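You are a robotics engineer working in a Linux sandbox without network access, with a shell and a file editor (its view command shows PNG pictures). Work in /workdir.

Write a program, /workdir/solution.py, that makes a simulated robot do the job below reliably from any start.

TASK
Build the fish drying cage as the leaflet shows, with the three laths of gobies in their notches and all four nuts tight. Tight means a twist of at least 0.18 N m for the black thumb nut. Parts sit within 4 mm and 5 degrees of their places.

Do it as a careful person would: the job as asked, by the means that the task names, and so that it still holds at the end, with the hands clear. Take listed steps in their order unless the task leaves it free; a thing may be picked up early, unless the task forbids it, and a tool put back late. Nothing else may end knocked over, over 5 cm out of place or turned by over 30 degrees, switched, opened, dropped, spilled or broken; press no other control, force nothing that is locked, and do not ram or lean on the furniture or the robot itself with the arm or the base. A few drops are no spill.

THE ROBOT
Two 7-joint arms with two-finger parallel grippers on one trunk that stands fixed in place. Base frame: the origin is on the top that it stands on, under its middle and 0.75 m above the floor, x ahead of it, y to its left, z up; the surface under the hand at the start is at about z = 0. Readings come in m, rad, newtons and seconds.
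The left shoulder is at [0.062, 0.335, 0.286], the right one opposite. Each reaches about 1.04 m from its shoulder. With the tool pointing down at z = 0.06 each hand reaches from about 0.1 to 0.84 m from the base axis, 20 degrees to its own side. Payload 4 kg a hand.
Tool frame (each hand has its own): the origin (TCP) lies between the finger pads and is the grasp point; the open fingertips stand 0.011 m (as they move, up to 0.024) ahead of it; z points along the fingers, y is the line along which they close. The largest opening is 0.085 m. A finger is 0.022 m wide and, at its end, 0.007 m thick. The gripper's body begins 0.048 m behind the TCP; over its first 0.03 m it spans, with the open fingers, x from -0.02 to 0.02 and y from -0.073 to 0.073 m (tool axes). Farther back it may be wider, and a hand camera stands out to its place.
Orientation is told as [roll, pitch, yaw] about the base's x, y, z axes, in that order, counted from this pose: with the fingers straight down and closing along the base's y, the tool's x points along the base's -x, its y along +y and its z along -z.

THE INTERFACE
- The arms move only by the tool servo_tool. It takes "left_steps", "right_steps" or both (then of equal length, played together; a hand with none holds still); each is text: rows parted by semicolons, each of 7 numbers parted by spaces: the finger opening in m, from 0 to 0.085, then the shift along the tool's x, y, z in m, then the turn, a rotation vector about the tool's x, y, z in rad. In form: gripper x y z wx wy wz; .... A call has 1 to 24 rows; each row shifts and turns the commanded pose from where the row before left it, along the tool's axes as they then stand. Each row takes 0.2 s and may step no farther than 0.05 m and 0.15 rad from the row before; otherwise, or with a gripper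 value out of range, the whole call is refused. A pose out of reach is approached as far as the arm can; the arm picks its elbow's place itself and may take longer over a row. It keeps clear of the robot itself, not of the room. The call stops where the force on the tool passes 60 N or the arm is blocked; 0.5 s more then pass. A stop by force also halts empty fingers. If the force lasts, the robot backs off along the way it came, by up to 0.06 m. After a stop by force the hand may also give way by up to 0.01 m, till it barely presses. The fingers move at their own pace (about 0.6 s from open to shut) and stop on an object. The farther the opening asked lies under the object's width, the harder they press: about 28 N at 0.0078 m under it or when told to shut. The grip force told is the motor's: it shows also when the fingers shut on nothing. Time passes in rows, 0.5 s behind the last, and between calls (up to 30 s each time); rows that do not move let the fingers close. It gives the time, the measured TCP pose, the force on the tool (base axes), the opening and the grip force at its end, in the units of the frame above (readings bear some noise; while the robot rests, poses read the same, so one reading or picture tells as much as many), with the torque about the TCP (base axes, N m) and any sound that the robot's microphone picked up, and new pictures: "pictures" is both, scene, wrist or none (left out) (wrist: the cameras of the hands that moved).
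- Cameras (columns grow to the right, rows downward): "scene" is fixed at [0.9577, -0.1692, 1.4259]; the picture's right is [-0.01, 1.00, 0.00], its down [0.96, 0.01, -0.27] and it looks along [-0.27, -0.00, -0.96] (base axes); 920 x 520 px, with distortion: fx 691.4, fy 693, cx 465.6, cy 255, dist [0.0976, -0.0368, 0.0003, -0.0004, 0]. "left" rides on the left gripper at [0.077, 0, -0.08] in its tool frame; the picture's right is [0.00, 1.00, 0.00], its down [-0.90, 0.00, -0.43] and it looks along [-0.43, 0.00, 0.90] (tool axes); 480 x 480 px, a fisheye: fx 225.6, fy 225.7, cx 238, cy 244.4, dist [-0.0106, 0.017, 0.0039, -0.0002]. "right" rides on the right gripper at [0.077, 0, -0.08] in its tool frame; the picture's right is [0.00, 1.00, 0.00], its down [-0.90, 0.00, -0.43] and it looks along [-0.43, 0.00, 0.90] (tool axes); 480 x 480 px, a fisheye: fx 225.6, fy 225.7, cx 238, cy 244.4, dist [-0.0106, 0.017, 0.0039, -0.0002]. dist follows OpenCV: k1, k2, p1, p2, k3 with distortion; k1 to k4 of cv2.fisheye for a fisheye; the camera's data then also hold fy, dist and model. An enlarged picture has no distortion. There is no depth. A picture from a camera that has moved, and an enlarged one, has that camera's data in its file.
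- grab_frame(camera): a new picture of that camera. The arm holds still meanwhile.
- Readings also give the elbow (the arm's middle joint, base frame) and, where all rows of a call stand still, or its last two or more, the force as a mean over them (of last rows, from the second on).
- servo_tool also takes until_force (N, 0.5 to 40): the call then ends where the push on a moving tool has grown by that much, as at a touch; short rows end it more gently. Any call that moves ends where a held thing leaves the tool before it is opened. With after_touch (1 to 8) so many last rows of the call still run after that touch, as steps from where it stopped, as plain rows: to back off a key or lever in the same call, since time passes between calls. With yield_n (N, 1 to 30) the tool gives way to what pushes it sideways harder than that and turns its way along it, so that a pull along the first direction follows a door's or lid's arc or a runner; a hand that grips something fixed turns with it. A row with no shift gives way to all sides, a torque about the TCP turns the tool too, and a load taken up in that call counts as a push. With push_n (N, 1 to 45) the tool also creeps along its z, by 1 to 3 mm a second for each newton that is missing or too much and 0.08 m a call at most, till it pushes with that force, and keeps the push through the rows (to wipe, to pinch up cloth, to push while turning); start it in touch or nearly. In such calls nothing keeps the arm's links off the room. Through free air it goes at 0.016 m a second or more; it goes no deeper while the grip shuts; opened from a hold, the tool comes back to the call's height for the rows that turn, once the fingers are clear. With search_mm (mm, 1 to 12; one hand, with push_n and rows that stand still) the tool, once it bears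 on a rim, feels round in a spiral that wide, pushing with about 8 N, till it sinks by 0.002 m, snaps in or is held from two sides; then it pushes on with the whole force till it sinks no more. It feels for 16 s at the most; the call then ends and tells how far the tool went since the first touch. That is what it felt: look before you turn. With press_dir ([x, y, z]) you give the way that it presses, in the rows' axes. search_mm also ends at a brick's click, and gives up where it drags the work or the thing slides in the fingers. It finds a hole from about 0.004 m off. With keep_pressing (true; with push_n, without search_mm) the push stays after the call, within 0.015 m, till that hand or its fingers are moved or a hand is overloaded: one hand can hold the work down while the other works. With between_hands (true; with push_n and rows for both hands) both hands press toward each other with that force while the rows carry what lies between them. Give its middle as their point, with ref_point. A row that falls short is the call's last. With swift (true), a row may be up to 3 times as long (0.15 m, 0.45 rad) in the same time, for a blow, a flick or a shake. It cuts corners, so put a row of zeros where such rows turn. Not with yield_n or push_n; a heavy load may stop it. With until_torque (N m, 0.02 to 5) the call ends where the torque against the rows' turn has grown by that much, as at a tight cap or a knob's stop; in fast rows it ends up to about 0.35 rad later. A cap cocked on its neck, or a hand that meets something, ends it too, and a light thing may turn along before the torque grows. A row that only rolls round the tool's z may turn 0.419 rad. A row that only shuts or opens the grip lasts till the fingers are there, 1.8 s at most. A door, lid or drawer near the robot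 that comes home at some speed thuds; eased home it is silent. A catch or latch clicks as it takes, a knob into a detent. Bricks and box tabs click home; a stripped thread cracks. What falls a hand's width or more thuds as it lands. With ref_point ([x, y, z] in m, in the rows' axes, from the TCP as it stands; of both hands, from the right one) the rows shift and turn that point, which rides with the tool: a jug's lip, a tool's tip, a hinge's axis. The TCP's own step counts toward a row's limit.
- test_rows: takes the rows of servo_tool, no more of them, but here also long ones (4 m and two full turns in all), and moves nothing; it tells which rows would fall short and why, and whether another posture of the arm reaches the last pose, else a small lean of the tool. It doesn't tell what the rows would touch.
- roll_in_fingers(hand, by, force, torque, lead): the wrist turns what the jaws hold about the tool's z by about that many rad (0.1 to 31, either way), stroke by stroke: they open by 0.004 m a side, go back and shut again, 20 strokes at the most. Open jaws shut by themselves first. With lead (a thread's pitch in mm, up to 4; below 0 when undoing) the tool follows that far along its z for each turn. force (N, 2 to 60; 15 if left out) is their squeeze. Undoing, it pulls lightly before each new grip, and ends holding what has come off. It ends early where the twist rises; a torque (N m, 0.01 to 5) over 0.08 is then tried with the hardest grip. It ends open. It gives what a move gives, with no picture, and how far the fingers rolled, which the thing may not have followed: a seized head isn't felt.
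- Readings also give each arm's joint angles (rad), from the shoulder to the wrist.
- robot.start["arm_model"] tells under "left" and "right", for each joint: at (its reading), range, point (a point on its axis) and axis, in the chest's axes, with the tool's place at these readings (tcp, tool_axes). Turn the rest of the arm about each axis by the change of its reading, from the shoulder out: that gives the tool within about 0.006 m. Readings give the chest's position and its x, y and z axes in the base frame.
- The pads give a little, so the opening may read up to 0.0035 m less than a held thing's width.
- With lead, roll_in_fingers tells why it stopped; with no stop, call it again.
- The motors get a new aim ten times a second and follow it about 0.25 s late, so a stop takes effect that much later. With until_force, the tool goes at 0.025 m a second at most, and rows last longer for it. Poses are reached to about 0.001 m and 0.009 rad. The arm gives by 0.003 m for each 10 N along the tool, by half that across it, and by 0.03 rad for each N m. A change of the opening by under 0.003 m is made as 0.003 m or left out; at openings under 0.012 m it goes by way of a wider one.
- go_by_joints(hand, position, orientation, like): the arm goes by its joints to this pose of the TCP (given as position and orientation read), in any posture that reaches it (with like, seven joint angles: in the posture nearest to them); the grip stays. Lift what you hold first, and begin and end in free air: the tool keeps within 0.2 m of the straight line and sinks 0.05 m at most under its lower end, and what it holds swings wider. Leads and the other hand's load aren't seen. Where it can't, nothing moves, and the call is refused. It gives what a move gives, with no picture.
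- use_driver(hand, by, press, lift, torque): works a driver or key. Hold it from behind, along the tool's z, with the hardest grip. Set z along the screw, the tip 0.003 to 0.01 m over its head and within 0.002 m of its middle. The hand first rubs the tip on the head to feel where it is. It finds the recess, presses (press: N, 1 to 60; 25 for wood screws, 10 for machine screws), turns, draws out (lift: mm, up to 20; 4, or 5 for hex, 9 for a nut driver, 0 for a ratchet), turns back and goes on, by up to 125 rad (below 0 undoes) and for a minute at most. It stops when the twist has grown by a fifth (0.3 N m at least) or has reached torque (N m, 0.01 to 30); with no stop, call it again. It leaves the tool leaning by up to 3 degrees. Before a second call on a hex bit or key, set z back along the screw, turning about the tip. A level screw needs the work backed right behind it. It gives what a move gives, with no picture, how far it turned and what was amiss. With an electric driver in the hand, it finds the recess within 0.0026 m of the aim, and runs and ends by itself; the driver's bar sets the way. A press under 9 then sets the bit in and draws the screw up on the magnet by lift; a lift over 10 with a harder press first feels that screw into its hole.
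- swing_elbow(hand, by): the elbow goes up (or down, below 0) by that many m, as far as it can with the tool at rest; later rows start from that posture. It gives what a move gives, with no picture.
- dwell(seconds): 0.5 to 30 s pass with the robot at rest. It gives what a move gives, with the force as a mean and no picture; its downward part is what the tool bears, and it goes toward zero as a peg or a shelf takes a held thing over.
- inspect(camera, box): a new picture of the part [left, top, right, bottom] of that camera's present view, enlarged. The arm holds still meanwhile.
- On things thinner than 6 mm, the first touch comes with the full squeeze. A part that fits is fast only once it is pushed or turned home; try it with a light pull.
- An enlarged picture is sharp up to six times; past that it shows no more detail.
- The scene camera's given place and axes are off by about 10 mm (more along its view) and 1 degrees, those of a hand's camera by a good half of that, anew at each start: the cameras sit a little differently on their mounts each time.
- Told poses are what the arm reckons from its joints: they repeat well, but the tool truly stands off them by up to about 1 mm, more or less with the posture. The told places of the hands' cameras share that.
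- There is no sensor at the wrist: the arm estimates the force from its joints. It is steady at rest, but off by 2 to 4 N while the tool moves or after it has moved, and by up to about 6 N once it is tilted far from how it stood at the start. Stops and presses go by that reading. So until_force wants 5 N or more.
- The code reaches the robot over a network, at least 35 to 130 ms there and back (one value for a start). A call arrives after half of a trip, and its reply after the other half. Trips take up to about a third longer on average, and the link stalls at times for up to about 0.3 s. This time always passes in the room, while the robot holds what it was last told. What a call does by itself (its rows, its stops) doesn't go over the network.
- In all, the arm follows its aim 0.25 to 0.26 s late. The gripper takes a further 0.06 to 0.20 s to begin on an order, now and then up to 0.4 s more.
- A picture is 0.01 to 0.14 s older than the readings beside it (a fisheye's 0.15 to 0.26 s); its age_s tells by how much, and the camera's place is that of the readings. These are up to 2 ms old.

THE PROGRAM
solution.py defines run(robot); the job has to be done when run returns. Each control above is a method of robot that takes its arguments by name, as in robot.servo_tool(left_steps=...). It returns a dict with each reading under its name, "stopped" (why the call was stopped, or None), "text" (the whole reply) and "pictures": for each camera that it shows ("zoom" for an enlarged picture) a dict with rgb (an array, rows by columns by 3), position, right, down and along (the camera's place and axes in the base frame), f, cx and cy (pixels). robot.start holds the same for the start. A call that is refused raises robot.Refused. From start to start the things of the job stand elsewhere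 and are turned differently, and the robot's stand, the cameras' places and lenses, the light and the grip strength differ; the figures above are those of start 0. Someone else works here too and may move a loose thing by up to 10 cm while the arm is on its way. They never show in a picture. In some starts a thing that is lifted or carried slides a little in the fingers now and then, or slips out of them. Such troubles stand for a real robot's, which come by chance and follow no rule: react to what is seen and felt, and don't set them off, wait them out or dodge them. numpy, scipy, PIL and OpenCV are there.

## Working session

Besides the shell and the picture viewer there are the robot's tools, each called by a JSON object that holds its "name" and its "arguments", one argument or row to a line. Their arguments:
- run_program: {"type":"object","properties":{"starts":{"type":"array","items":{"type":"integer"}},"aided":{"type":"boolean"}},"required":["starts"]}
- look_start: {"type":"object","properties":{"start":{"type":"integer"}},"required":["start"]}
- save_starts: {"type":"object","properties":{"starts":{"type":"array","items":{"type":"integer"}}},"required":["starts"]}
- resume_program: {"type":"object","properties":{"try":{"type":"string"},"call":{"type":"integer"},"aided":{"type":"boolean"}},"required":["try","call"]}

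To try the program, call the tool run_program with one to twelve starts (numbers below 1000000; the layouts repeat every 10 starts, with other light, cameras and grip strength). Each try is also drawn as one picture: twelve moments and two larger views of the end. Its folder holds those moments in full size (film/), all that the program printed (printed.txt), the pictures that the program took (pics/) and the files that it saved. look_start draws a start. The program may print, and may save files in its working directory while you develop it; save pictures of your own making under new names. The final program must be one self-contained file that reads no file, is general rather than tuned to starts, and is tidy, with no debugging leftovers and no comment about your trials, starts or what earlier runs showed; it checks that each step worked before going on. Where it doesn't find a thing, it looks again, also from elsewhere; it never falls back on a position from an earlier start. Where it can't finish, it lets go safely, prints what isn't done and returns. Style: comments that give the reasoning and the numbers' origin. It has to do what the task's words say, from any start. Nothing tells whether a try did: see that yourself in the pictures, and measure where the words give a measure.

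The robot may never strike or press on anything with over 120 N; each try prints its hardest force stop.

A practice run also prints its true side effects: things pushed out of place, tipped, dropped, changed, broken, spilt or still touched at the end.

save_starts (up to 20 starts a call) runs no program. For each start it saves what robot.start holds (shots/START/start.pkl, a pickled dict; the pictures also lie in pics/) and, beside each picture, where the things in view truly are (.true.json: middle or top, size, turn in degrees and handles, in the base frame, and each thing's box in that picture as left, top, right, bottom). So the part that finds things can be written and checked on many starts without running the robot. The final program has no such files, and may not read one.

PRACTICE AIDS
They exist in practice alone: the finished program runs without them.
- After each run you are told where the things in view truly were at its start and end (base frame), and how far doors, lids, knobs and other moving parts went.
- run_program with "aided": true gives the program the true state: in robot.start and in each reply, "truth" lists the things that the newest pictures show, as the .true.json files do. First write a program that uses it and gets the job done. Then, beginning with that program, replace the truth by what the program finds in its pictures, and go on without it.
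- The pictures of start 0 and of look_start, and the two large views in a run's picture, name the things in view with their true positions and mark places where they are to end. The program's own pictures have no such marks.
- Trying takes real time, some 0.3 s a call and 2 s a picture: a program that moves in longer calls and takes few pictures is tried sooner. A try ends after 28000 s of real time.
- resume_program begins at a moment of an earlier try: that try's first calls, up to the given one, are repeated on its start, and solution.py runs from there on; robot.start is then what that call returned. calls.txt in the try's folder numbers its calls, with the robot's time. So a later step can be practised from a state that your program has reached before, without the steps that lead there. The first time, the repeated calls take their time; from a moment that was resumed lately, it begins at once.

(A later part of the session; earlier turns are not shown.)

View /workdir/runs/018_start81/v0380_far.jpg

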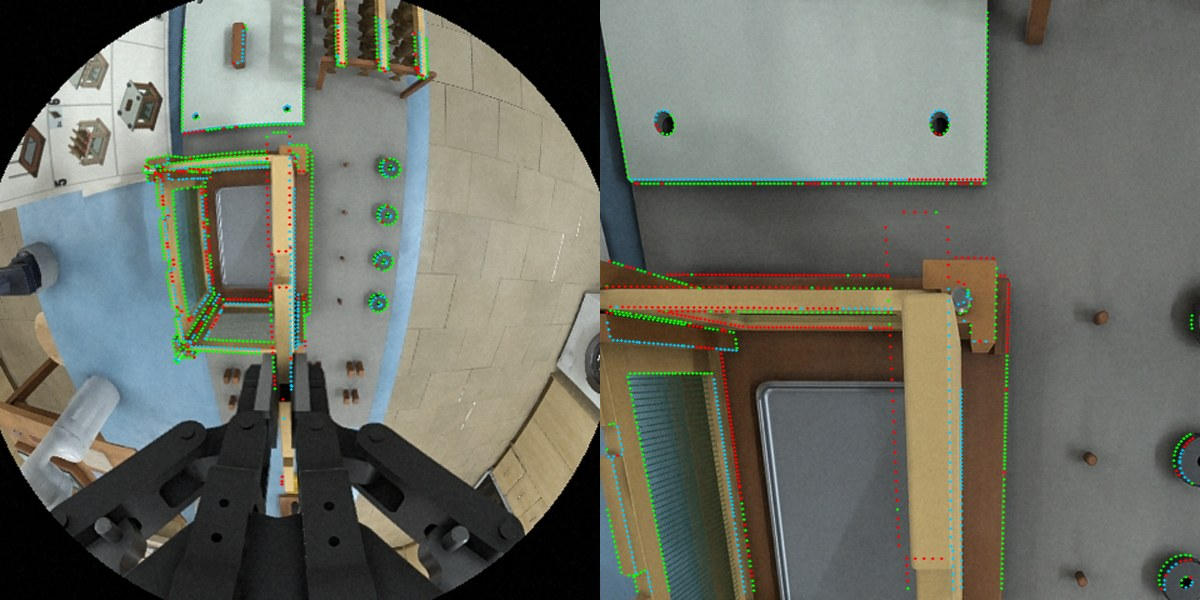

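```bash
cd /workdir; grep -A62 -m1 "pick nut" runs/018_start72/notes.txt | grep -v "refit\|call " | cut -c1-150 | tail -32; for s in 72 73 76 79 83; do echo $s; grep -A400 -m1 "pick nut" runs/018_start$s/notes.txt | grep "peck\|far share\|SETB" | head -24| cut -c1-110; done
```

```text
#637    peck False [ 0.4  0.3 -7.1  0.1 -7.4 -5.5] [ 2.1 -1.6  0.1]
   roll [539.2 124.5 200.3] [0.2 0.5 0.3]
   roll [538.9 124.2 197.6] [ 0.8 -0.4 -0.3]
   roll [538.6 124.7 197.1] [ 0.5 -0.5  0.5]
== state 645 t 998.0 inspect
   base 0.70 [471.4  23.7  28.1] 1574
#651    placed nut share 0.87 [ 0.2  1.3  1.3  0.   0.  -0. ]
== state 651 t 1002.7 fill
plan 
#658 pick nut right share 0.82 moved [-0.  -0.4  0.7  1.1  0.7  0. ] [669.8 -80.8   8. ]
   miss [-1.4 -1.2 -0.2 -4.4 -1.  -2.4]
   miss [ 0.1 -0.1 -0.2 -4.  -1.2 -2.1]
   there 0.83 70
   opening 26.9 39.6 [-0.5 -1.   0.9]
#667    held share 0.80 [0.  0.  0.4 0.  0.1 0. ] -> [-0.2  0.1  0.4 -0.   0.1  0. ]
#671 far share 0.87 [-0.2  0.1  0.4  0.3 -0.3  0. ] [-0.1 -0.1 -0.2]
   base 0.89 [470.8  23.1  28.1] 1571
   base 0.88 [470.6  23.1  28.1] 1572
   miss [-1.7 -0.7  1.  -0.8 -1.7  2.3]
   miss [ 0.2  0.1  1.1 -0.8 -1.9  2.2]
#678    peck True [ 0.8  1.3 -8.7  5.7 -7.9  2. ] [ 0.8  1.  -1. ]
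   roll [406.4 -74.9 203.2] [-0.1  0.  -0.4]
   roll [405.4 -75.2 201. ] [ 0.   0.2 -0.6]
   roll [406.2 -75.4 199. ] [ 0.2  0.6 -0.3]
== state 686 t 1237.1 inspect
   base 0.70 [469.3  22.7  28.5] 1566
#692    placed nut share 0.86 [ 1.5  0.9 -0.1  0.   0.  -0. ]
== state 692 t 1243.2 fill
plan 
#699 pick nut left share 0.84 moved [-0.3  0.3  0.4  0.8 -0.2 -0. ] [669.9  60.    7.1]
   miss [-0.   0.6  0.4  2.5  1.4  2.3]
   there 0.84 61
72
#628 far share 0.87 [-1.   0.  -0.9  0.2 81.5 -0. ] [ 1.5 -1.1 -0.9]
#637    peck False [ 0.4  0.3 -7.1  0.1 -7.4 -5.5] [ 2.1 -1.6  0.1]
#671 far share 0.87 [-0.2  0.1  0.4  0.3 -0.3  0. ] [-0.1 -0.1 -0.2]
#678    peck True [ 0.8  1.3 -8.7  5.7 -7.9  2. ] [ 0.8  1.  -1. ]
#710 far share 0.86 [-0.2  0.2 -0.6 -0.2 -0.5  0. ] [ 1.1  0.4 -0.4]
#717    peck True [ 0.4  0.8 -2.7  1.  -0.1  0.4] [0.  2.1 1.7]
#726    peck True [-0.3  0.4 -1.9  1.4  0.3  1.9] [-0.3  0.3  0.9]
#735    peck True [ 1.8  0.9 -2.3  1.7  0.5  2.3] [-1.3  0.1  1.1]
#744    peck True [ 0.3  1.  -2.1  2.1  0.8  0.1] [0.4 1.5 0.9]
#755    peck True [ 0.2 -1.  -1.1  2.4  1.1 -0.2] [0.  1.1 1. ]
#768    peck False [ 0.5  1.5 -7.7  3.6  0.6 -2.5] [ 0.1 -0.8  0. ]
#804 far share 0.86 [-0.3  0.1  0.4  0.  -2.2  0. ] [ 0.5  0.  -1.5]
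#811    peck False [ 0.6  1.1 -7.8  1.3 -3.9  3. ] [ 0.2 -0.1 -0.6]
73
#662 far share 0.89 [ 0.5  0.2 -0.5  0.4  3.6 -0. ] [0.3 0.5 0.2]
#669    peck True [ 0.1 -0.2 -3.2 -2.9  4.6  2.9] [ 1.   0.1 -0.4]
#682    peck False [ 0.1 -0.2 -7.7 -3.7 -2.4  2. ] [ 1.5 -0.7  0.7]
#713 far share 0.95 [  0.1   0.    1.7   0.6 -81.5   0. ] [ 1.1  1.5 -0.3]
#718    peck True [ 0.3  0.4 -2.1  1.9  3.6  1.7] [0.1 0.7 2.2]
#729    peck True [ 0.1  0.1 -2.1 -4.5 -5.2  0.1] [-0.9  0.7  0.9]
#742    peck True [ 1.   0.3 -2.5  0.2  5.1  0.4] [-1.4  1.   2.2]
#751    peck True [-1.1  0.5 -3.1  0.6  5.3 -0.8] [-0.9  0.   1.4]
#764    peck True [ 0.5 -0.3 -2.4  5.4 -3.3  1.5] [0.9 0.8 1.7]
#775    peck True [ 0.8  1.7 -1.8  1.8  3.   1.1] [0.2 1.4 1.7]
#786    peck False [-1.5 -0.4 -8.   2.5  1.3  0.2] [2.  1.3 1.3]
#817 far share 0.94 [  0.2  -0.1   0.7   0.3 -81.3   0. ] [1.6 0.6 0.5]
#824    peck True [-1.7  0.1 -4.2 -5.5  0.4  1.4] [-0.2  0.7  0. ]
#859 far share 0.85 [ 0.7 -0.  -0.1 -0.4  1.5  0. ] [ 0.4  1.4 -0.1]
#866    peck False [ 0.5  0.  -8.2  3.2 -2.9  0.3] [1.9 1.1 0.6]
76
#629 far share 0.87 [ 0.2  0.2  0.1  0.6 -0.4  0. ] [-0.3  0.3  0.8]
#636    peck False [-0.2 -0.5 -8.6 -3.3  1.1 -4.5] [-1.1  0.4 -2.6]
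#672 far share 0.82 [ 0.4  0.1 -0.6  0.  -4.3  0. ] [ 0.4  1.9 -1.6]
#681    peck False [ 0.4  0.5 -7.8  1.8 -0.8  0.8] [-0.3  1.3 -0.8]
#714 far share 0.85 [-0.5  0.3 -0.7  0.4 -0.9 -0. ] [-0.9 -0.5 -1. ]
#719    peck True [-0.3 -0.2 -2.8  4.3 -0.7 -5.4] [-2.3  1.4 -0.7]
#732    peck True [ 0.2 -1.3 -1.5 -1.   3.4 -4.6] [-1.8  0.8  0.6]
#743    peck True [ 0.5 -0.7 -1.6  0.4  2.4 -6.2] [-1.4  0.2  0.6]
#754    peck False [-0.5 -0.2 -8.3 -3.1 -9.1 -5.3] [-0.9  0.7 -0.4]
#790 far share 0.81 [-1.   0.1 -3.6  0.5 -3.3  0. ] [-1.   3.6 -2. ]
#799    peck False [ 0.1 -0.4 -7.6  2.2 -0.4 -3. ] [ 0.4  2.6 -0.9]
79
#625 far share 0.93 [ -0.6   0.    1.9   0.1 -80.1   0. ] [ 1.4  1.9 -1.3]
#636    peck True [-0.8 -0.4 -2.  -0.7  1.5  1. ] [1.1 2.  1. ]
#649    peck True [ 0.3 -1.  -1.3 -0.3 -0.3  4.2] [0.3 1.  1. ]
#658    peck True [ 1.1 -0.4 -1.1 -0.3 -2.1  2.9] [-0.2  1.3 -1.2]
#669    peck False [-1.6 -0.  -8.8 -0.3 -4.7  2. ] [ 0.6 -0.7 -0.6]
#700 far share 0.90 [-1.5 -0.   0.2 -1.  -2.9 -0. ] [ 0.6  3.1 -0.1]
#709    peck False [-0.8 -0.6 -8.2 -1.8 -5.7 -1.3] [ 0.5  2.4 -0.4]
#740 far share 0.92 [ 0.3  0.2 -0.8  0.9  1.8 -0. ] [ 1.3  2.9 -0.8]
#745    peck False [-1.2 -0.2 -8.8 -0.8  5.4  5. ] [-0.1 -2.   0. ]
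SETBACK #772 the nut has been moved
SETBACK #824 a nut is not to be seen
SETBACK #1150 a nut is not to be seen
SETBACK #1200 a nut is not to be seen
83
#620 far share 0.94 [  0.5  -0.2   1.2   0.1 -80.4   0. ] [1.5 1.2 0.3]
#627    peck True [-0.4  0.9 -1.6 -4.5 -0.6  3.2] [0.3 0.  1.9]
#638    peck True [-0.2 -0.4 -1.1  2.8 -1.5  5.1] [1.1 0.1 1.8]
#649    peck True [ 1.5  0.  -0.4  2.1 -3.2  3.9] [0.2 1.  0.8]
#658    peck True [ 0.1  1.6 -1.2 -5.9  2.1  3.5] [ 0.8 -0.6  2.9]
#671    peck True [ 0.8 -0.8 -0.5  6.4  0.4 -4.2] [0.6 1.1 2. ]
#684    peck True [ 1.2  1.6 -0.5 -6.1 -1.1  3.7] [ 1.2 -0.5  1.9]
#697    peck False [-1.7 -0.1 -8.4 -3.6  1.5  5.1] [-0.5  2.7  0.2]
#728 far share 0.89 [-0.5  0.1  0.2  0.4 -4.8  0. ] [0.5 1.1 1.1]
#739    peck True [ 0.1  0.1 -1.7 -3.2 -1.3 -2.8] [-0.5 -0.6  1.7]
#748    peck True [-0.2  0.3 -1.9  4.2  1.4  0.2] [ 1.6 -0.7  1.7]
#757    peck True [ 0.9  0.3 -0.8 -4.4  1.1 -2.8] [0.4 1.9 2.5]
#766    peck True [-1.6  0.7 -8.7  0.9 -1.2 -3.4] [ 1.2 -0.2 -1.9]
SETBACK #793 a pose is out of reach
SETBACK #795 a pose is out of reach
SETBACK #797 a pose is out of reach
SETBACK #799 a pose is out of reach
SETBACK #801 a pose is out of reach
SETBACK #803 a pose is out of reach
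SETBACK #805 a pose is out of reach
```

```bash
cd /workdir; grep -B8 -A70 -m1 "SETBACK" runs/018_start79/notes.txt | grep -v "^   miss" | cut -c1-210; grep -h "roll" runs/018_start76/notes.txt | cut -c1-330 | head -24
```

```text
   base 0.80 [ 473.5 -174.1   29.1] 1563
   refit 0.88 0.88 [ 0.   0.2  0.8 -0.   0.  -0. ] [ 0.   0.2  0.8 -0.   0.  -0. ]
#762    placed nut share 0.88 [ 0.   0.2  0.8 -0.   0.  -0. ]
== state 762 t 1448.3 fill
plan 
#768 pick nut right share 0.85 moved [ 0.  -0.4  1.1  0.5  0.3  0. ] [670.4 -70.7   8.6]
   there 0.13 65
SETBACK #772 the nut has been moved
   elbow [  53.9   61.6   36.   113.8  -20.9  142.4 -231.1]
   cands [61.5 59.2 58.2 58.1 47.5 47.  46.6 45.4]
   fits [(-106, 7), (124, 59), (122, 59), (127, 60), (27, 51), (17, 45), (9, 41), (23, 49)]
   fits [(130, 61), (172, 82)]
#792 guess nut 0.82 [638.4  -1.2   7.7]
   cands [72.4 59.2 58.6 58.5 46.6 46.4 45.6 43.3]
   fits [(253, 66), (256, 66), (200, 53), (195, 52), (8, 42), (3, 38), (1, 36), (-1, 33)]
   fits [(240, 64), (206, 53)]
#808 close nut 0.64 (array([638.3,  -1.4,  18.1]), 0)
   base 0.80 [ 473.5 -174.1   29.1] 1563
   there 0.00 0
   there 0.00 0
   there 0.00 0
== state 824 t 1552.2 fill
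SETBACK #824 a nut is not to be seen
   cands [58.9 58.5 56.9 56.3 50.4 48.7 46.  45.8]
   fits [(-116, 4), (93, 54), (91, 53), (110, 57), (90, 54), (15, 44), (11, 42), (12, 42)]
   fits [(105, 56), (145, 75)]
#842 guess nut 0.75 [638.4  -1.2   7.8]
   cands [71.7 70.5 69.8 58.3 48.  45.4 43.7 40. ]
   fits [(262, 66), (264, 67), (262, 67), (268, 67), (201, 53), (6, 40), (14, 47), (3, 37)]
   fits [(252, 65), (176, 50)]
#858 close nut 0.65 (array([638. ,  -1.6,  18.2]), 10)
   cands [76.7 76.1 74.8 74.4 63.1 62.9 55.5 54.8]
   fits [(-112, 5), (194, 84), (188, 83), (193, 84), (193, 84), (137, 60), (134, 60), (135, 61)]
   fits [(189, 83), (136, 60)]
#874 guess nut 0.83 [639.   -1.2   8.8]
   cands [69.9 69.6 69.  58.1 46.2 45.9 42.7 41.4]
   fits [(241, 64), (239, 64), (267, 67), (251, 65), (194, 52), (8, 38), (6, 40), (14, 47)]
   fits [(260, 66), (197, 52)]
#890 close nut 0.66 (array([638.1,  -1.5,  18.6]), 8)
   cands [66.5 65.9 65.7 51.4 40.4 40.1 40.  39.7]
   fits [(-83, 2), (155, 74), (154, 74), (101, 54), (32, 52), (24, 44), (18, 40), (41, 50)]
   fits [(152, 73), (101, 54)]
#907 guess nut 0.73 [638.7  -1.9   7.2]
   elbow [  56.2   61.3   47.3  116.9  -27.2  142.2 -226.5]
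   elbow [  72.4   62.8   50.3  114.1  -28.8  143.8 -225.8]
   cands [72.9 69.8 69.4 51.1 47.  45.7 43.7 42.6]
   fits [(271, 67), (255, 66), (246, 65), (264, 67), (221, 54), (17, 50), (3, 38), (16, 51)]
   fits [(274, 68), (178, 51)]
#927 close nut 0.68 (array([638.1,  -1.6,  18.6]), 10)
   cands [54.2 53.9 53.6 53.1 52.9 52.5 51.7 51.1]
   fits [(-11, 16), (63, 93), (65, 94), (62, 91), (60, 53), (56, 52), (63, 56), (53, 52)]
   fits [(64, 94), (61, 74)]
#943 guess nut 0.94 [637.9  -1.6   9.4]
   cands [69.3 57.9 57.6 57.5 45.2 44.9 43.9 42.3]
   fits [(259, 66), (256, 65), (184, 51), (182, 51), (190, 52), (9, 44), (3, 38), (16, 46)]
   fits [(256, 66), (184, 51)]
#959 close nut 0.66 (array([638.1,  -1.5,  18.7]), 10)
   cands [45.7 45.2 44.8 44.5 44.4 44.4 43.9 43.9]
   fits [(-28, 6), (-3, 34), (-2, 34), (21, 41), (31, 50), (-15, 31), (24, 41), (15, 39)]
   fits [(27, 49), (20, 42)]
#975 guess nut 0.49 [ 421.  -509.1    7.3]
   elbow [ 26.7  24.3 -40.3 172.1   9.8 119.9 236.1]
   cands [52.1 52.1 51.  50.9 50.1 49.9 49.8 49.5]
   fits [(-17, 21), (4, 37), (22, 55), (15, 48), (21, 53), (8, 42), (37, 62), (14, 47)]
   fits [(31, 57), (36, 62)]
#994 guess nut 0.62 [303.7 -45.5  43.4]
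   cands [60.2 59.9 59.4 57.9 51.1 50.3 48.  47.5]
   fits [(201, 62), (221, 64), (158, 56), (220, 63), (237, 67), (123, 52), (136, 55), (19, 53)]
   fits [(229, 66), (236, 66)]
#1010 close nut 0.66 (array([293.8, -48.5,  42.3]), 84)
   elbow [-102.3   75.2 -158.7  167.9   75.2  150.1  306.1]
   elbow [-23.6  36.  -33.  155.9  11.9 124.4 107.2]
   cands [49.7 48.7 45.9 45.3 45.2 44.9 44.8 44.8]
   fits [(-9, 8), (31, 59), (15, 48), (4, 36), (16, 39), (-1, 35), (-9, 32), (16, 43)]
   fits [(36, 62), (30, 59)]
#1030 guess nut 0.62 [ 646.4 -471.4   13.8]
   cands [52.3 49.2 45.3 44.7 44.7 44.6 44.3 43.8]
   fits [(3, 12), (11, 45), (4, 39), (-3, 25)]
   call 639 roll_in_fingers STOP None | t: 888.4 / fingers rolled: 16.232 / strokes: 6
   roll [408.4 125.4 202.7] [-0.9  0.3  0.7]
   call 640 roll_in_fingers STOP None | t: 959.9 / fingers rolled: 15.708 / strokes: 6
   roll [407.7 125.5 200.7] [ 0.7 -0.1 -1.2]
   call 641 roll_in_fingers STOP the twist at the wrist rose to the torque asked for | t: 1021.7 / fingers rolled: 7.365 / strokes: 7 / stopped: the twist at the wrist rose to the torque asked for
   roll [407.5 126.  200.5] [-0.6  1.1 -0.9]
   call 684 roll_in_fingers STOP None | t: 1142.5 / fingers rolled: 16.581 / strokes: 6
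   roll [408.  -74.6 203.1] [ 0.   2.2 -1.6]
   call 685 roll_in_fingers STOP None | t: 1203.0 / fingers rolled: 12.566 / strokes: 5
   roll [406.2 -74.7 201.6] [-0.1  2.5 -0.8]
   call 686 roll_in_fingers STOP None | t: 1263.7 / fingers rolled: 12.566 / strokes: 5
   roll [408.1 -75.5 201.5] [-0.1  2.5 -1.6]
   call 687 roll_in_fingers STOP the twist at the wrist rose to the torque asked for | t: 1285.6 / fingers rolled: 0.192 / strokes: 2 / stopped: the twist at the wrist rose to the torque asked for
   roll [407.8 -75.6 201.5] [-0.1  2.  -1.8]
   call 757 roll_in_fingers STOP None | t: 1423.9 / fingers rolled: 15.708 / strokes: 6
   roll [535.9 125.7 202.7] [-1.5  2.4  0. ]
   call 758 roll_in_fingers STOP None | t: 1495.2 / fingers rolled: 15.708 / strokes: 6
   roll [536.4 124.9 201. ] [-2.2 -0.3  0.2]
   call 759 roll_in_fingers STOP the twist at the wrist rose to the torque asked for | t: 1545.5 / fingers rolled: 6.946 / strokes: 5 / stopped: the twist at the wrist rose to the torque asked for
   roll [536.2 125.2 199.6] [-3.   0.8  0.5]
   call 802 roll_in_fingers STOP None | t: 1659.6 / fingers rolled: 16.232 / strokes: 6
   roll [536.6 -74.8 200.6] [ 0.5  2.7 -1.9]
   call 803 roll_in_fingers STOP None | t: 1731.6 / fingers rolled: 15.708 / strokes: 6
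   roll [536.3 -75.1 199.5] [-1.7  2.1 -3. ]
```

```bash
cd /workdir && wc -l src/* dev/* && cat build.sh && cat src/10_head.py src/20_shapes.py
```

```text
    82 src/10_head.py
   242 src/20_shapes.py
   229 src/30_vision.py
   186 src/40_search.py
   230 src/45_stray.py
   216 src/50_arms.py
   198 src/60_bench.py
   258 src/70_plan.py
   175 src/75_hands.py
   320 src/80_job.py
    39 dev/base0.py
    17 dev/cam.py
    36 dev/cases.py
     0 dev/dims.json
    26 dev/drops.py
    53 dev/exp_drop.py
     1 dev/exp_job.py
    23 dev/exp_nut.py
    15 dev/exp_survey.py
    79 dev/g0.py
    26 dev/holds.py
    92 dev/hook.py
    10 dev/joints.py
    18 dev/k.py
    34 dev/kin.py
    20 dev/lab.py
    14 dev/m2.py
    26 dev/m3.py
    18 dev/m4.py
    27 dev/m5.py
    24 dev/m6.py
    15 dev/m7.py
    22 dev/m8.py
   142 dev/measure.py
    14 dev/mont.py
    46 dev/replay.py
     7 dev/show_drop.py
    20 dev/slide.py
  2136 dev/sol.py
    16 dev/stat.py
    15 dev/t1.py
    32 dev/t10.py
    26 dev/t11.py
     8 dev/t2.py
    22 dev/t3.py
    24 dev/t4.py
    21 dev/t5.py
    18 dev/t6.py
    11 dev/t7.py
    23 dev/t8.py
    11 dev/t9.py
    11 dev/truth.py
  5374 total
#!/bin/bash
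# usage: build.sh [dev/experiment.py]   (no argument: the clean program)
cd /workdir
cat src/*.py > dev/sol.py
if [ -n "$1" ]; then cat src/*.py dev/hook.py "$@" > solution.py; else cat src/*.py | grep -v '# DEBUG$' > solution.py; fi
python3 -c "import ast;ast.parse(open('/workdir/solution.py').read())" && wc -l solution.py
"""Builds the fish drying cage with two arms, guided by the hand cameras."""
import functools
import heapq
import itertools

import cv2
import numpy as np
from scipy.ndimage import gaussian_filter1d, maximum_filter, maximum_filter1d
from scipy.optimize import linear_sum_assignment
from scipy.spatial.transform import Rotation

MM = 1e-3
PI = np.pi
np.set_printoptions(precision=1, suppress=True, linewidth=200)  # DEBUG
NOTES = []  # DEBUG
def note(*a): NOTES.append(" ".join(str(x) for x in a))  # DEBUG


# ---------------------------------------------------------------- rigid motions (4 x 4 matrices)

def frame(position=(0, 0, 0), axes=None):
    T = np.eye(4)
    T[:3, 3] = position
    if axes is not None:
        T[:3, :3] = axes
    return T


def shift(x=0.0, y=0.0, z=0.0):
    return frame((x, y, z))


def turn(x=0.0, y=0.0, z=0.0):
    return frame(axes=Rotation.from_rotvec([x, y, z]).as_matrix())


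def twist(v):
    """A shift (first three numbers) and a rotation vector (last three) as one motion."""
    return shift(*v[:3]) @ turn(*v[3:])


def motions(shifts, turns):
    """Many motions at once, from their shifts and rotation vectors."""
    T = np.tile(np.eye(4), (len(turns), 1, 1))
    T[:, :3, :3], T[:, :3, 3] = Rotation.from_rotvec(turns).as_matrix(), shifts
    return T


def untwist(T):
    return np.r_[T[:3, 3], Rotation.from_matrix(T[:3, :3]).as_rotvec()]


def inverse(T):
    return frame(-T[:3, :3].T @ T[:3, 3], T[:3, :3].T)


def apply(T, points):
    return np.asarray(points) @ T[:3, :3].T + T[:3, 3]


def unit(v):
    return v / (np.linalg.norm(v, axis=-1, keepdims=True) + 1e-12)


def wrap(angle):
    return (angle + PI) % (2 * PI) - PI


def heading(T):
    """The direction of a frame's x axis seen from above."""
    return np.arctan2(T[1, 0], T[0, 0])


DOWN = turn(y=PI)  # the tool's axes at orientation [0, 0, 0]: fingers straight down


def looking_down(x, y, z, yaw):
    return shift(x, y, z) @ turn(z=yaw) @ DOWN


def raised(T, height):
    return shift(z=height) @ T


# ---------------------------------------------------------------- the kit's parts
# Sizes are in mm, measured by triangulation in enlarged pictures of the parts. A part's origin is the
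# middle of the face that it rests on, its x runs along its length and its z points up.

class Shape:
    """Edges that a picture can show (sampled every mm), and boxes that hide or block what is behind them."""

    def __init__(self):
        self.boxes, self.rows = [], []

    def edge(self, points, tangent, face_a, face_b, radius):
        """An edge between two faces (given by their outward normals), rounded with a radius."""
        count = len(points)
        columns = [np.broadcast_to(v, (count, 3)) for v in (points, tangent, face_a, face_b)]
        self.rows.append(np.c_[(*columns, np.full(count, radius), np.full(count, len(self.rows)), np.arange(count))])

    def line(self, start, end, face_a, face_b, radius):
        length = np.linalg.norm(end - start)
        along = np.arange(0.8 + radius, length - 0.8 - radius, 1.0)[:, None]
        self.edge(start + along * (end - start) / length, (end - start) / length, face_a, face_b, radius)

    def ring(self, centre, diameter, hole=False, radius=0.0, up=1):
        angle = np.linspace(0, 2 * PI, max(20, int(PI * diameter)), endpoint=False)
        out = np.c_[np.cos(angle), np.sin(angle), 0 * angle]
        self.edge(centre + out * diameter / 2, np.cross([0, 0, 1], out), [0, 0, up], -out if hole else out, radius)

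    def rod(self, x, y, low, high, diameter):
        """A round bar has no faces: it is an edge rounded with its own radius, once for each flank."""
        for way in (1, -1):
            self.edge([(x, y, z) for z in np.arange(low, high)], [0, 0, way], [0, 0, 0], [0, 0, 0], diameter / 2)

    def prism(self, outline, low, high, radius=0.4, axes=(0, 1, 2), hole=False, foot=True):
        """An outline (anticlockwise, in the first two of the axes) drawn out along the third axis."""
        def point(a, b, c):
            return np.array([a, b, c], float)[np.argsort(axes)]

        corners = np.array(outline, float)
        sides = unit(np.roll(corners, -1, 0) - corners)
        sign = -1 if hole else 1
        normals = [point(sign * s[1], -sign * s[0], 0) for s in sides]
        for i, (a, b) in enumerate(zip(corners, np.roll(corners, -1, 0))):
            self.line(point(*a, high), point(*b, high), point(0, 0, 1), normals[i], radius)
            if foot:
                self.line(point(*a, low), point(*b, low), point(0, 0, -1), normals[i], radius)
            if sign * (sides[i - 1, 0] * sides[i, 1] - sides[i - 1, 1] * sides[i, 0]) > 0:
                self.line(point(*a, low), point(*a, high), normals[i - 1], normals[i], radius)

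    def box(self, a, b):
        self.boxes.append([np.minimum(a, b), np.maximum(a, b)])

    def block(self, length, width, low, high, radius=0.4, foot=True):
        x, y = length / 2, width / 2
        self.box((-x, -y, low), (x, y, high))
        self.prism([(-x, -y), (x, -y), (x, y), (-x, y)], low, high, radius, foot=foot)

    def finish(self):
        table = np.vstack(self.rows) if self.rows else np.zeros((0, 15))
        self.points, self.radius = table[:, 0:3] * MM, table[:, 12] * MM
        self.tangent, self.face_a, self.face_b = table[:, 3:6], table[:, 6:9], table[:, 9:12]
        self.edge_id, self.rank = table[:, 13].astype(int), table[:, 14].astype(int)
        self.boxes = np.array(self.boxes, float) * MM
        low, high = self.boxes[:, 0].min(0), self.boxes[:, 1].max(0)
        self.corners = np.array(list(itertools.product(*zip(low, high))))
        self.middle, self.reach = (low + high) / 2, np.linalg.norm(high - low) / 2
        return self


CORNERS = [(100, 65), (-100, 65), (-100, -65), (100, -65)]  # the rods, from the base's middle
BOARD, ROD_TIP = 20, 158  # the base's thickness, and how far the rods stand above it
POST_HEIGHT, PANEL_HEIGHT, ROOF_THICKNESS, NUT_HEIGHT = 135, 133, 8, 16
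NOTCHES, NOTCH_WIDTH, NOTCH_DEPTH = (55, 0, -55), 10.6, 9
RACK_HEIGHT = 107  # the laths' rack above the mat


def base_shape():
    """Its origin is the middle of the board's top, which the cage stands on."""
    s = Shape()
    s.block(244, 174, -BOARD, 0, radius=1.5)
    for x, y in CORNERS:
        # Near the board the steel mirrors the wood and shows no edge.
        s.rod(x, y, 25, ROD_TIP - 3, 6)
        s.ring((x, y, ROD_TIP), 6, radius=0.7)
        s.box((x - 2.2, y - 2.2, 0), (x + 2.2, y + 2.2, ROD_TIP))
    return s.finish()


def post_shape():
    """24 mm square with a 7.4 mm bore; the grooves, 7.4 mm wide and 6 mm deep, face +x and +y."""
    s = Shape()
    a, g, d, h = 12, 3.7, 6, POST_HEIGHT
    s.prism([(-a, -a), (a, -a), (a, -g), (d, -g), (d, g), (a, g), (a, a), (g, a), (g, d), (-g, d), (-g, a), (-a, a)], 0, h)
    s.ring((0, 0, h), 7.4, hole=True)
    s.ring((0, 0, 0), 7.4, hole=True, up=-1)
    for low, high in (((-a, -a), (d, d)), ((d, -a), (a, -g)), ((-a, d), (-g, a)), ((g, g), (a, a))):
        s.box((*low, 0), (*high, h))
    return s.finish()


def panel_shape(length, notches):
    """A frame of 16 mm bars, 6 mm thick; a long panel's top bar is higher by the depth of its notches."""
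    s = Shape()
    a, h, bar, t = length / 2, PANEL_HEIGHT, 16, 3
    floor = h - NOTCH_DEPTH if notches else h
    steps = [a] + [x + way * NOTCH_WIDTH / 2 for x in notches for way in (1, -1)] + [-a]
    top = [(a, h)]
    for right, left in zip(steps[1:-1:2], steps[2:-1:2]):
        top += [(right, h), (right, floor), (left, floor), (left, h)]
    s.prism([(-a, 0), (a, 0), *top, (-a, h)], -t, t, axes=(0, 2, 1))
    s.prism([(bar - a, bar), (a - bar, bar), (a - bar, floor - bar), (bar - a, floor - bar)], -t, t, axes=(0, 2, 1), hole=True)
    for right, left in zip(steps[::2], steps[1::2]):
        s.box((left, -t, floor - bar), (right, t, h))
    for low, high in (((-a, floor - bar), (a, floor)), ((-a, 0), (a, bar)), ((-a, 0), (bar - a, floor)), ((a - bar, 0), (a, floor))):
        s.box((low[0], -t, low[1]), (high[0], t, high[1]))
    s.box((-a, -0.5, 0), (a, 0.5, floor))  # the gauze: edges behind it are not trusted
    return s.finish()


def lath_shape():
    """An 8 mm square bar; a shorter one under it fits between the long panels and carries four fish."""
    s = Shape()
    s.prism([(-60, -7), (60, -7), (60, 0), (73.8, 0), (73.8, 8), (-73.8, 8), (-73.8, 0), (-60, 0)], -4, 4, axes=(0, 2, 1))
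    s.box((-74, -4, 0), (74, 4, 8))
    s.box((-60, -4, -7), (60, 4, 0))
    for x in (-42, -15, 15, 42):
        s.box((x - 6, -11, -98), (x + 6, 11, -15))
    return s.finish()


def roof_shape():
    s = Shape()
    s.block(244, 174, 0, ROOF_THICKNESS, radius=0.1)
    s.block(69, 15.6, ROOF_THICKNESS, 33, radius=2.5, foot=False)
    for x, y in CORNERS:
        s.ring((x, y, ROOF_THICKNESS), 9, hole=True)
    return s.finish()


def nut_shape():
    """A knurled head, 28 mm over its ribs, on a hub that goes down."""
    s = Shape()
    s.ring((0, 0, NUT_HEIGHT), 27.6, radius=1.2)
    s.ring((0, 0, 4.5), 27.6, radius=0.6, up=-1)
    s.ring((0, 0, 0), 16.8, radius=0.3, up=-1)
    for z, up in ((NUT_HEIGHT, 1), (0, -1)):
        s.ring((0, 0, z), 6.6, hole=True, up=up)
    for x, y in ((13, 4.5), (11.4, 7.6), (9.7, 9.7), (7.6, 11.4), (4.5, 13)):
        s.box((-x, -y, 4.5), (x, y, NUT_HEIGHT))
        s.box((-0.6 * x, -0.6 * y, 0), (0.6 * x, 0.6 * y, 5.5))
    return s.finish()


def holder_shape(kind):
    """What a waiting part rests on, roughly and in that part's frame: a peg, a stand or the laths' rack."""
    s = Shape()
    if kind == "post":
        s.box((-3.5, -3.5, 0), (3.5, 3.5, 22))
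    elif kind == "lath":
        for x, y in itertools.product((-66, 66), (-58, 58)):
            s.box((x - 5, 0, -8), (x + 5, 1.1 * y, 0))
            s.box((x - 5, y - 5, -RACK_HEIGHT), (x + 5, y + 5, 0))
    else:
        for x, y in itertools.product((-35, 35), (-9.5, 9.5)):
            s.box((x - 7, y - 5, 0), (x + 7, y + 5, 30))
    return s.finish()


def fingertip(opening):
    """How far the tips stand ahead of the TCP: they swing on 57 mm links, from 11 mm (open) to 24 mm."""
    return min(24 * MM, np.sqrt(0.057 ** 2 - (opening / 2 - 4.8 * MM) ** 2) - 31.8 * MM)


@functools.cache
def gripper_shape(opening, with_camera=False):
    """The hand in its tool frame. Only the wide-open pads get edges: there they always stand alike."""
    s = Shape()
    d, tip = opening / 2 / MM, fingertip(opening) / MM
    for way in (1, -1):
        s.box((-11.5, way * (d - 0.3), tip - 38), (11.5, way * (d + 7.5), tip + 0.5))
        s.box((-8, way * (d + 7), tip - 38), (8, way * (d + 12), tip - 5))
        s.box((-20, way * max(d - 7, 1), tip - 60), (20, way * (d + 33), tip - 36))
        s.box((-20, way * max(d / 2 - 6, 1), -85), (20, way * (d / 2 + 50), tip - 50))
        if d > 42:
            # The pad's face is 22 by 37.3 mm with 5 mm corners; a pale strip runs 1.4 to 6.5 mm behind it.
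            x, y, z = np.eye(3)
            s.line(-11 * x + way * d * y - 26 * z, -11 * x + way * d * y + 6 * z, -x, -way * y, 0)
            s.line(-6 * x + way * d * y + 11 * z, 6 * x + way * d * y + 11 * z, z, -way * y, 0)
            s.line(11 * x + way * (d + 1.4) * y - 26 * z, 11 * x + way * (d + 1.4) * y + 5 * z, x, x, 0)
            s.line(11 * x + way * (d + 6.5) * y - 26 * z, 11 * x + way * (d + 6.5) * y + 5 * z, x, x, 0)
            s.line(11 * x + way * (d + 1.4) * y - 26.3 * z, 11 * x + way * (d + 6.5) * y - 26.3 * z, x, x, 0)
    s.box((-22, -40, -80), (22, 40, -47))
    s.box((-55, -55, -320), (55, 55, -80))
    if with_camera:
        s.box((20, -25, -110), (100, 25, -60))
    return s.finish()


SHAPES = {"base": base_shape(), "post": post_shape(), "short panel": panel_shape(116, ()),
          "long panel": panel_shape(186, NOTCHES), "lath": lath_shape(), "roof": roof_shape(),
          "nut": nut_shape()}


def about_middle(kind, *rotation):
    return shift(*SHAPES[kind].middle) @ turn(*rotation) @ shift(*-SHAPES[kind].middle)


# The half turns that stand a part on its head and leave it the same.
FLIPS = {"post": about_middle("post", PI / np.sqrt(2), PI / np.sqrt(2)), "short panel": about_middle("short panel", PI)}


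class Body:
    """A thing with a pose in its parent's frame: a hand or the base, or (None) the robot's base frame."""

    def __init__(self, kind, pose, parent=None, shape=None):
        self.kind, self.pose, self.parent = kind, pose, parent
        self.shape = shape or SHAPES.get(kind)

    def chain(self, view=None):
        """The frames from the robot's base to this one; with a view, the hands as they stood for it."""
        link = view.hands.get(self, self) if view else self
        return (self.parent.chain(view) if self.parent else []) + [link]

    def place(self, view=None):
        T = np.eye(4)
        for link in self.chain(view):
            T = T @ link.pose
        return T

    def attach(self, parent):
        T = self.place()
        self.parent, self.pose = parent, inverse(parent.place()) @ T if parent else T


class Part(Body):
    """A part of the kit. While it is lost, its pose only tells where to begin to look for it."""

    lost = strayed = False

    def lose(self):
        self.attach(None)
        self.lost = self.strayed = True
```

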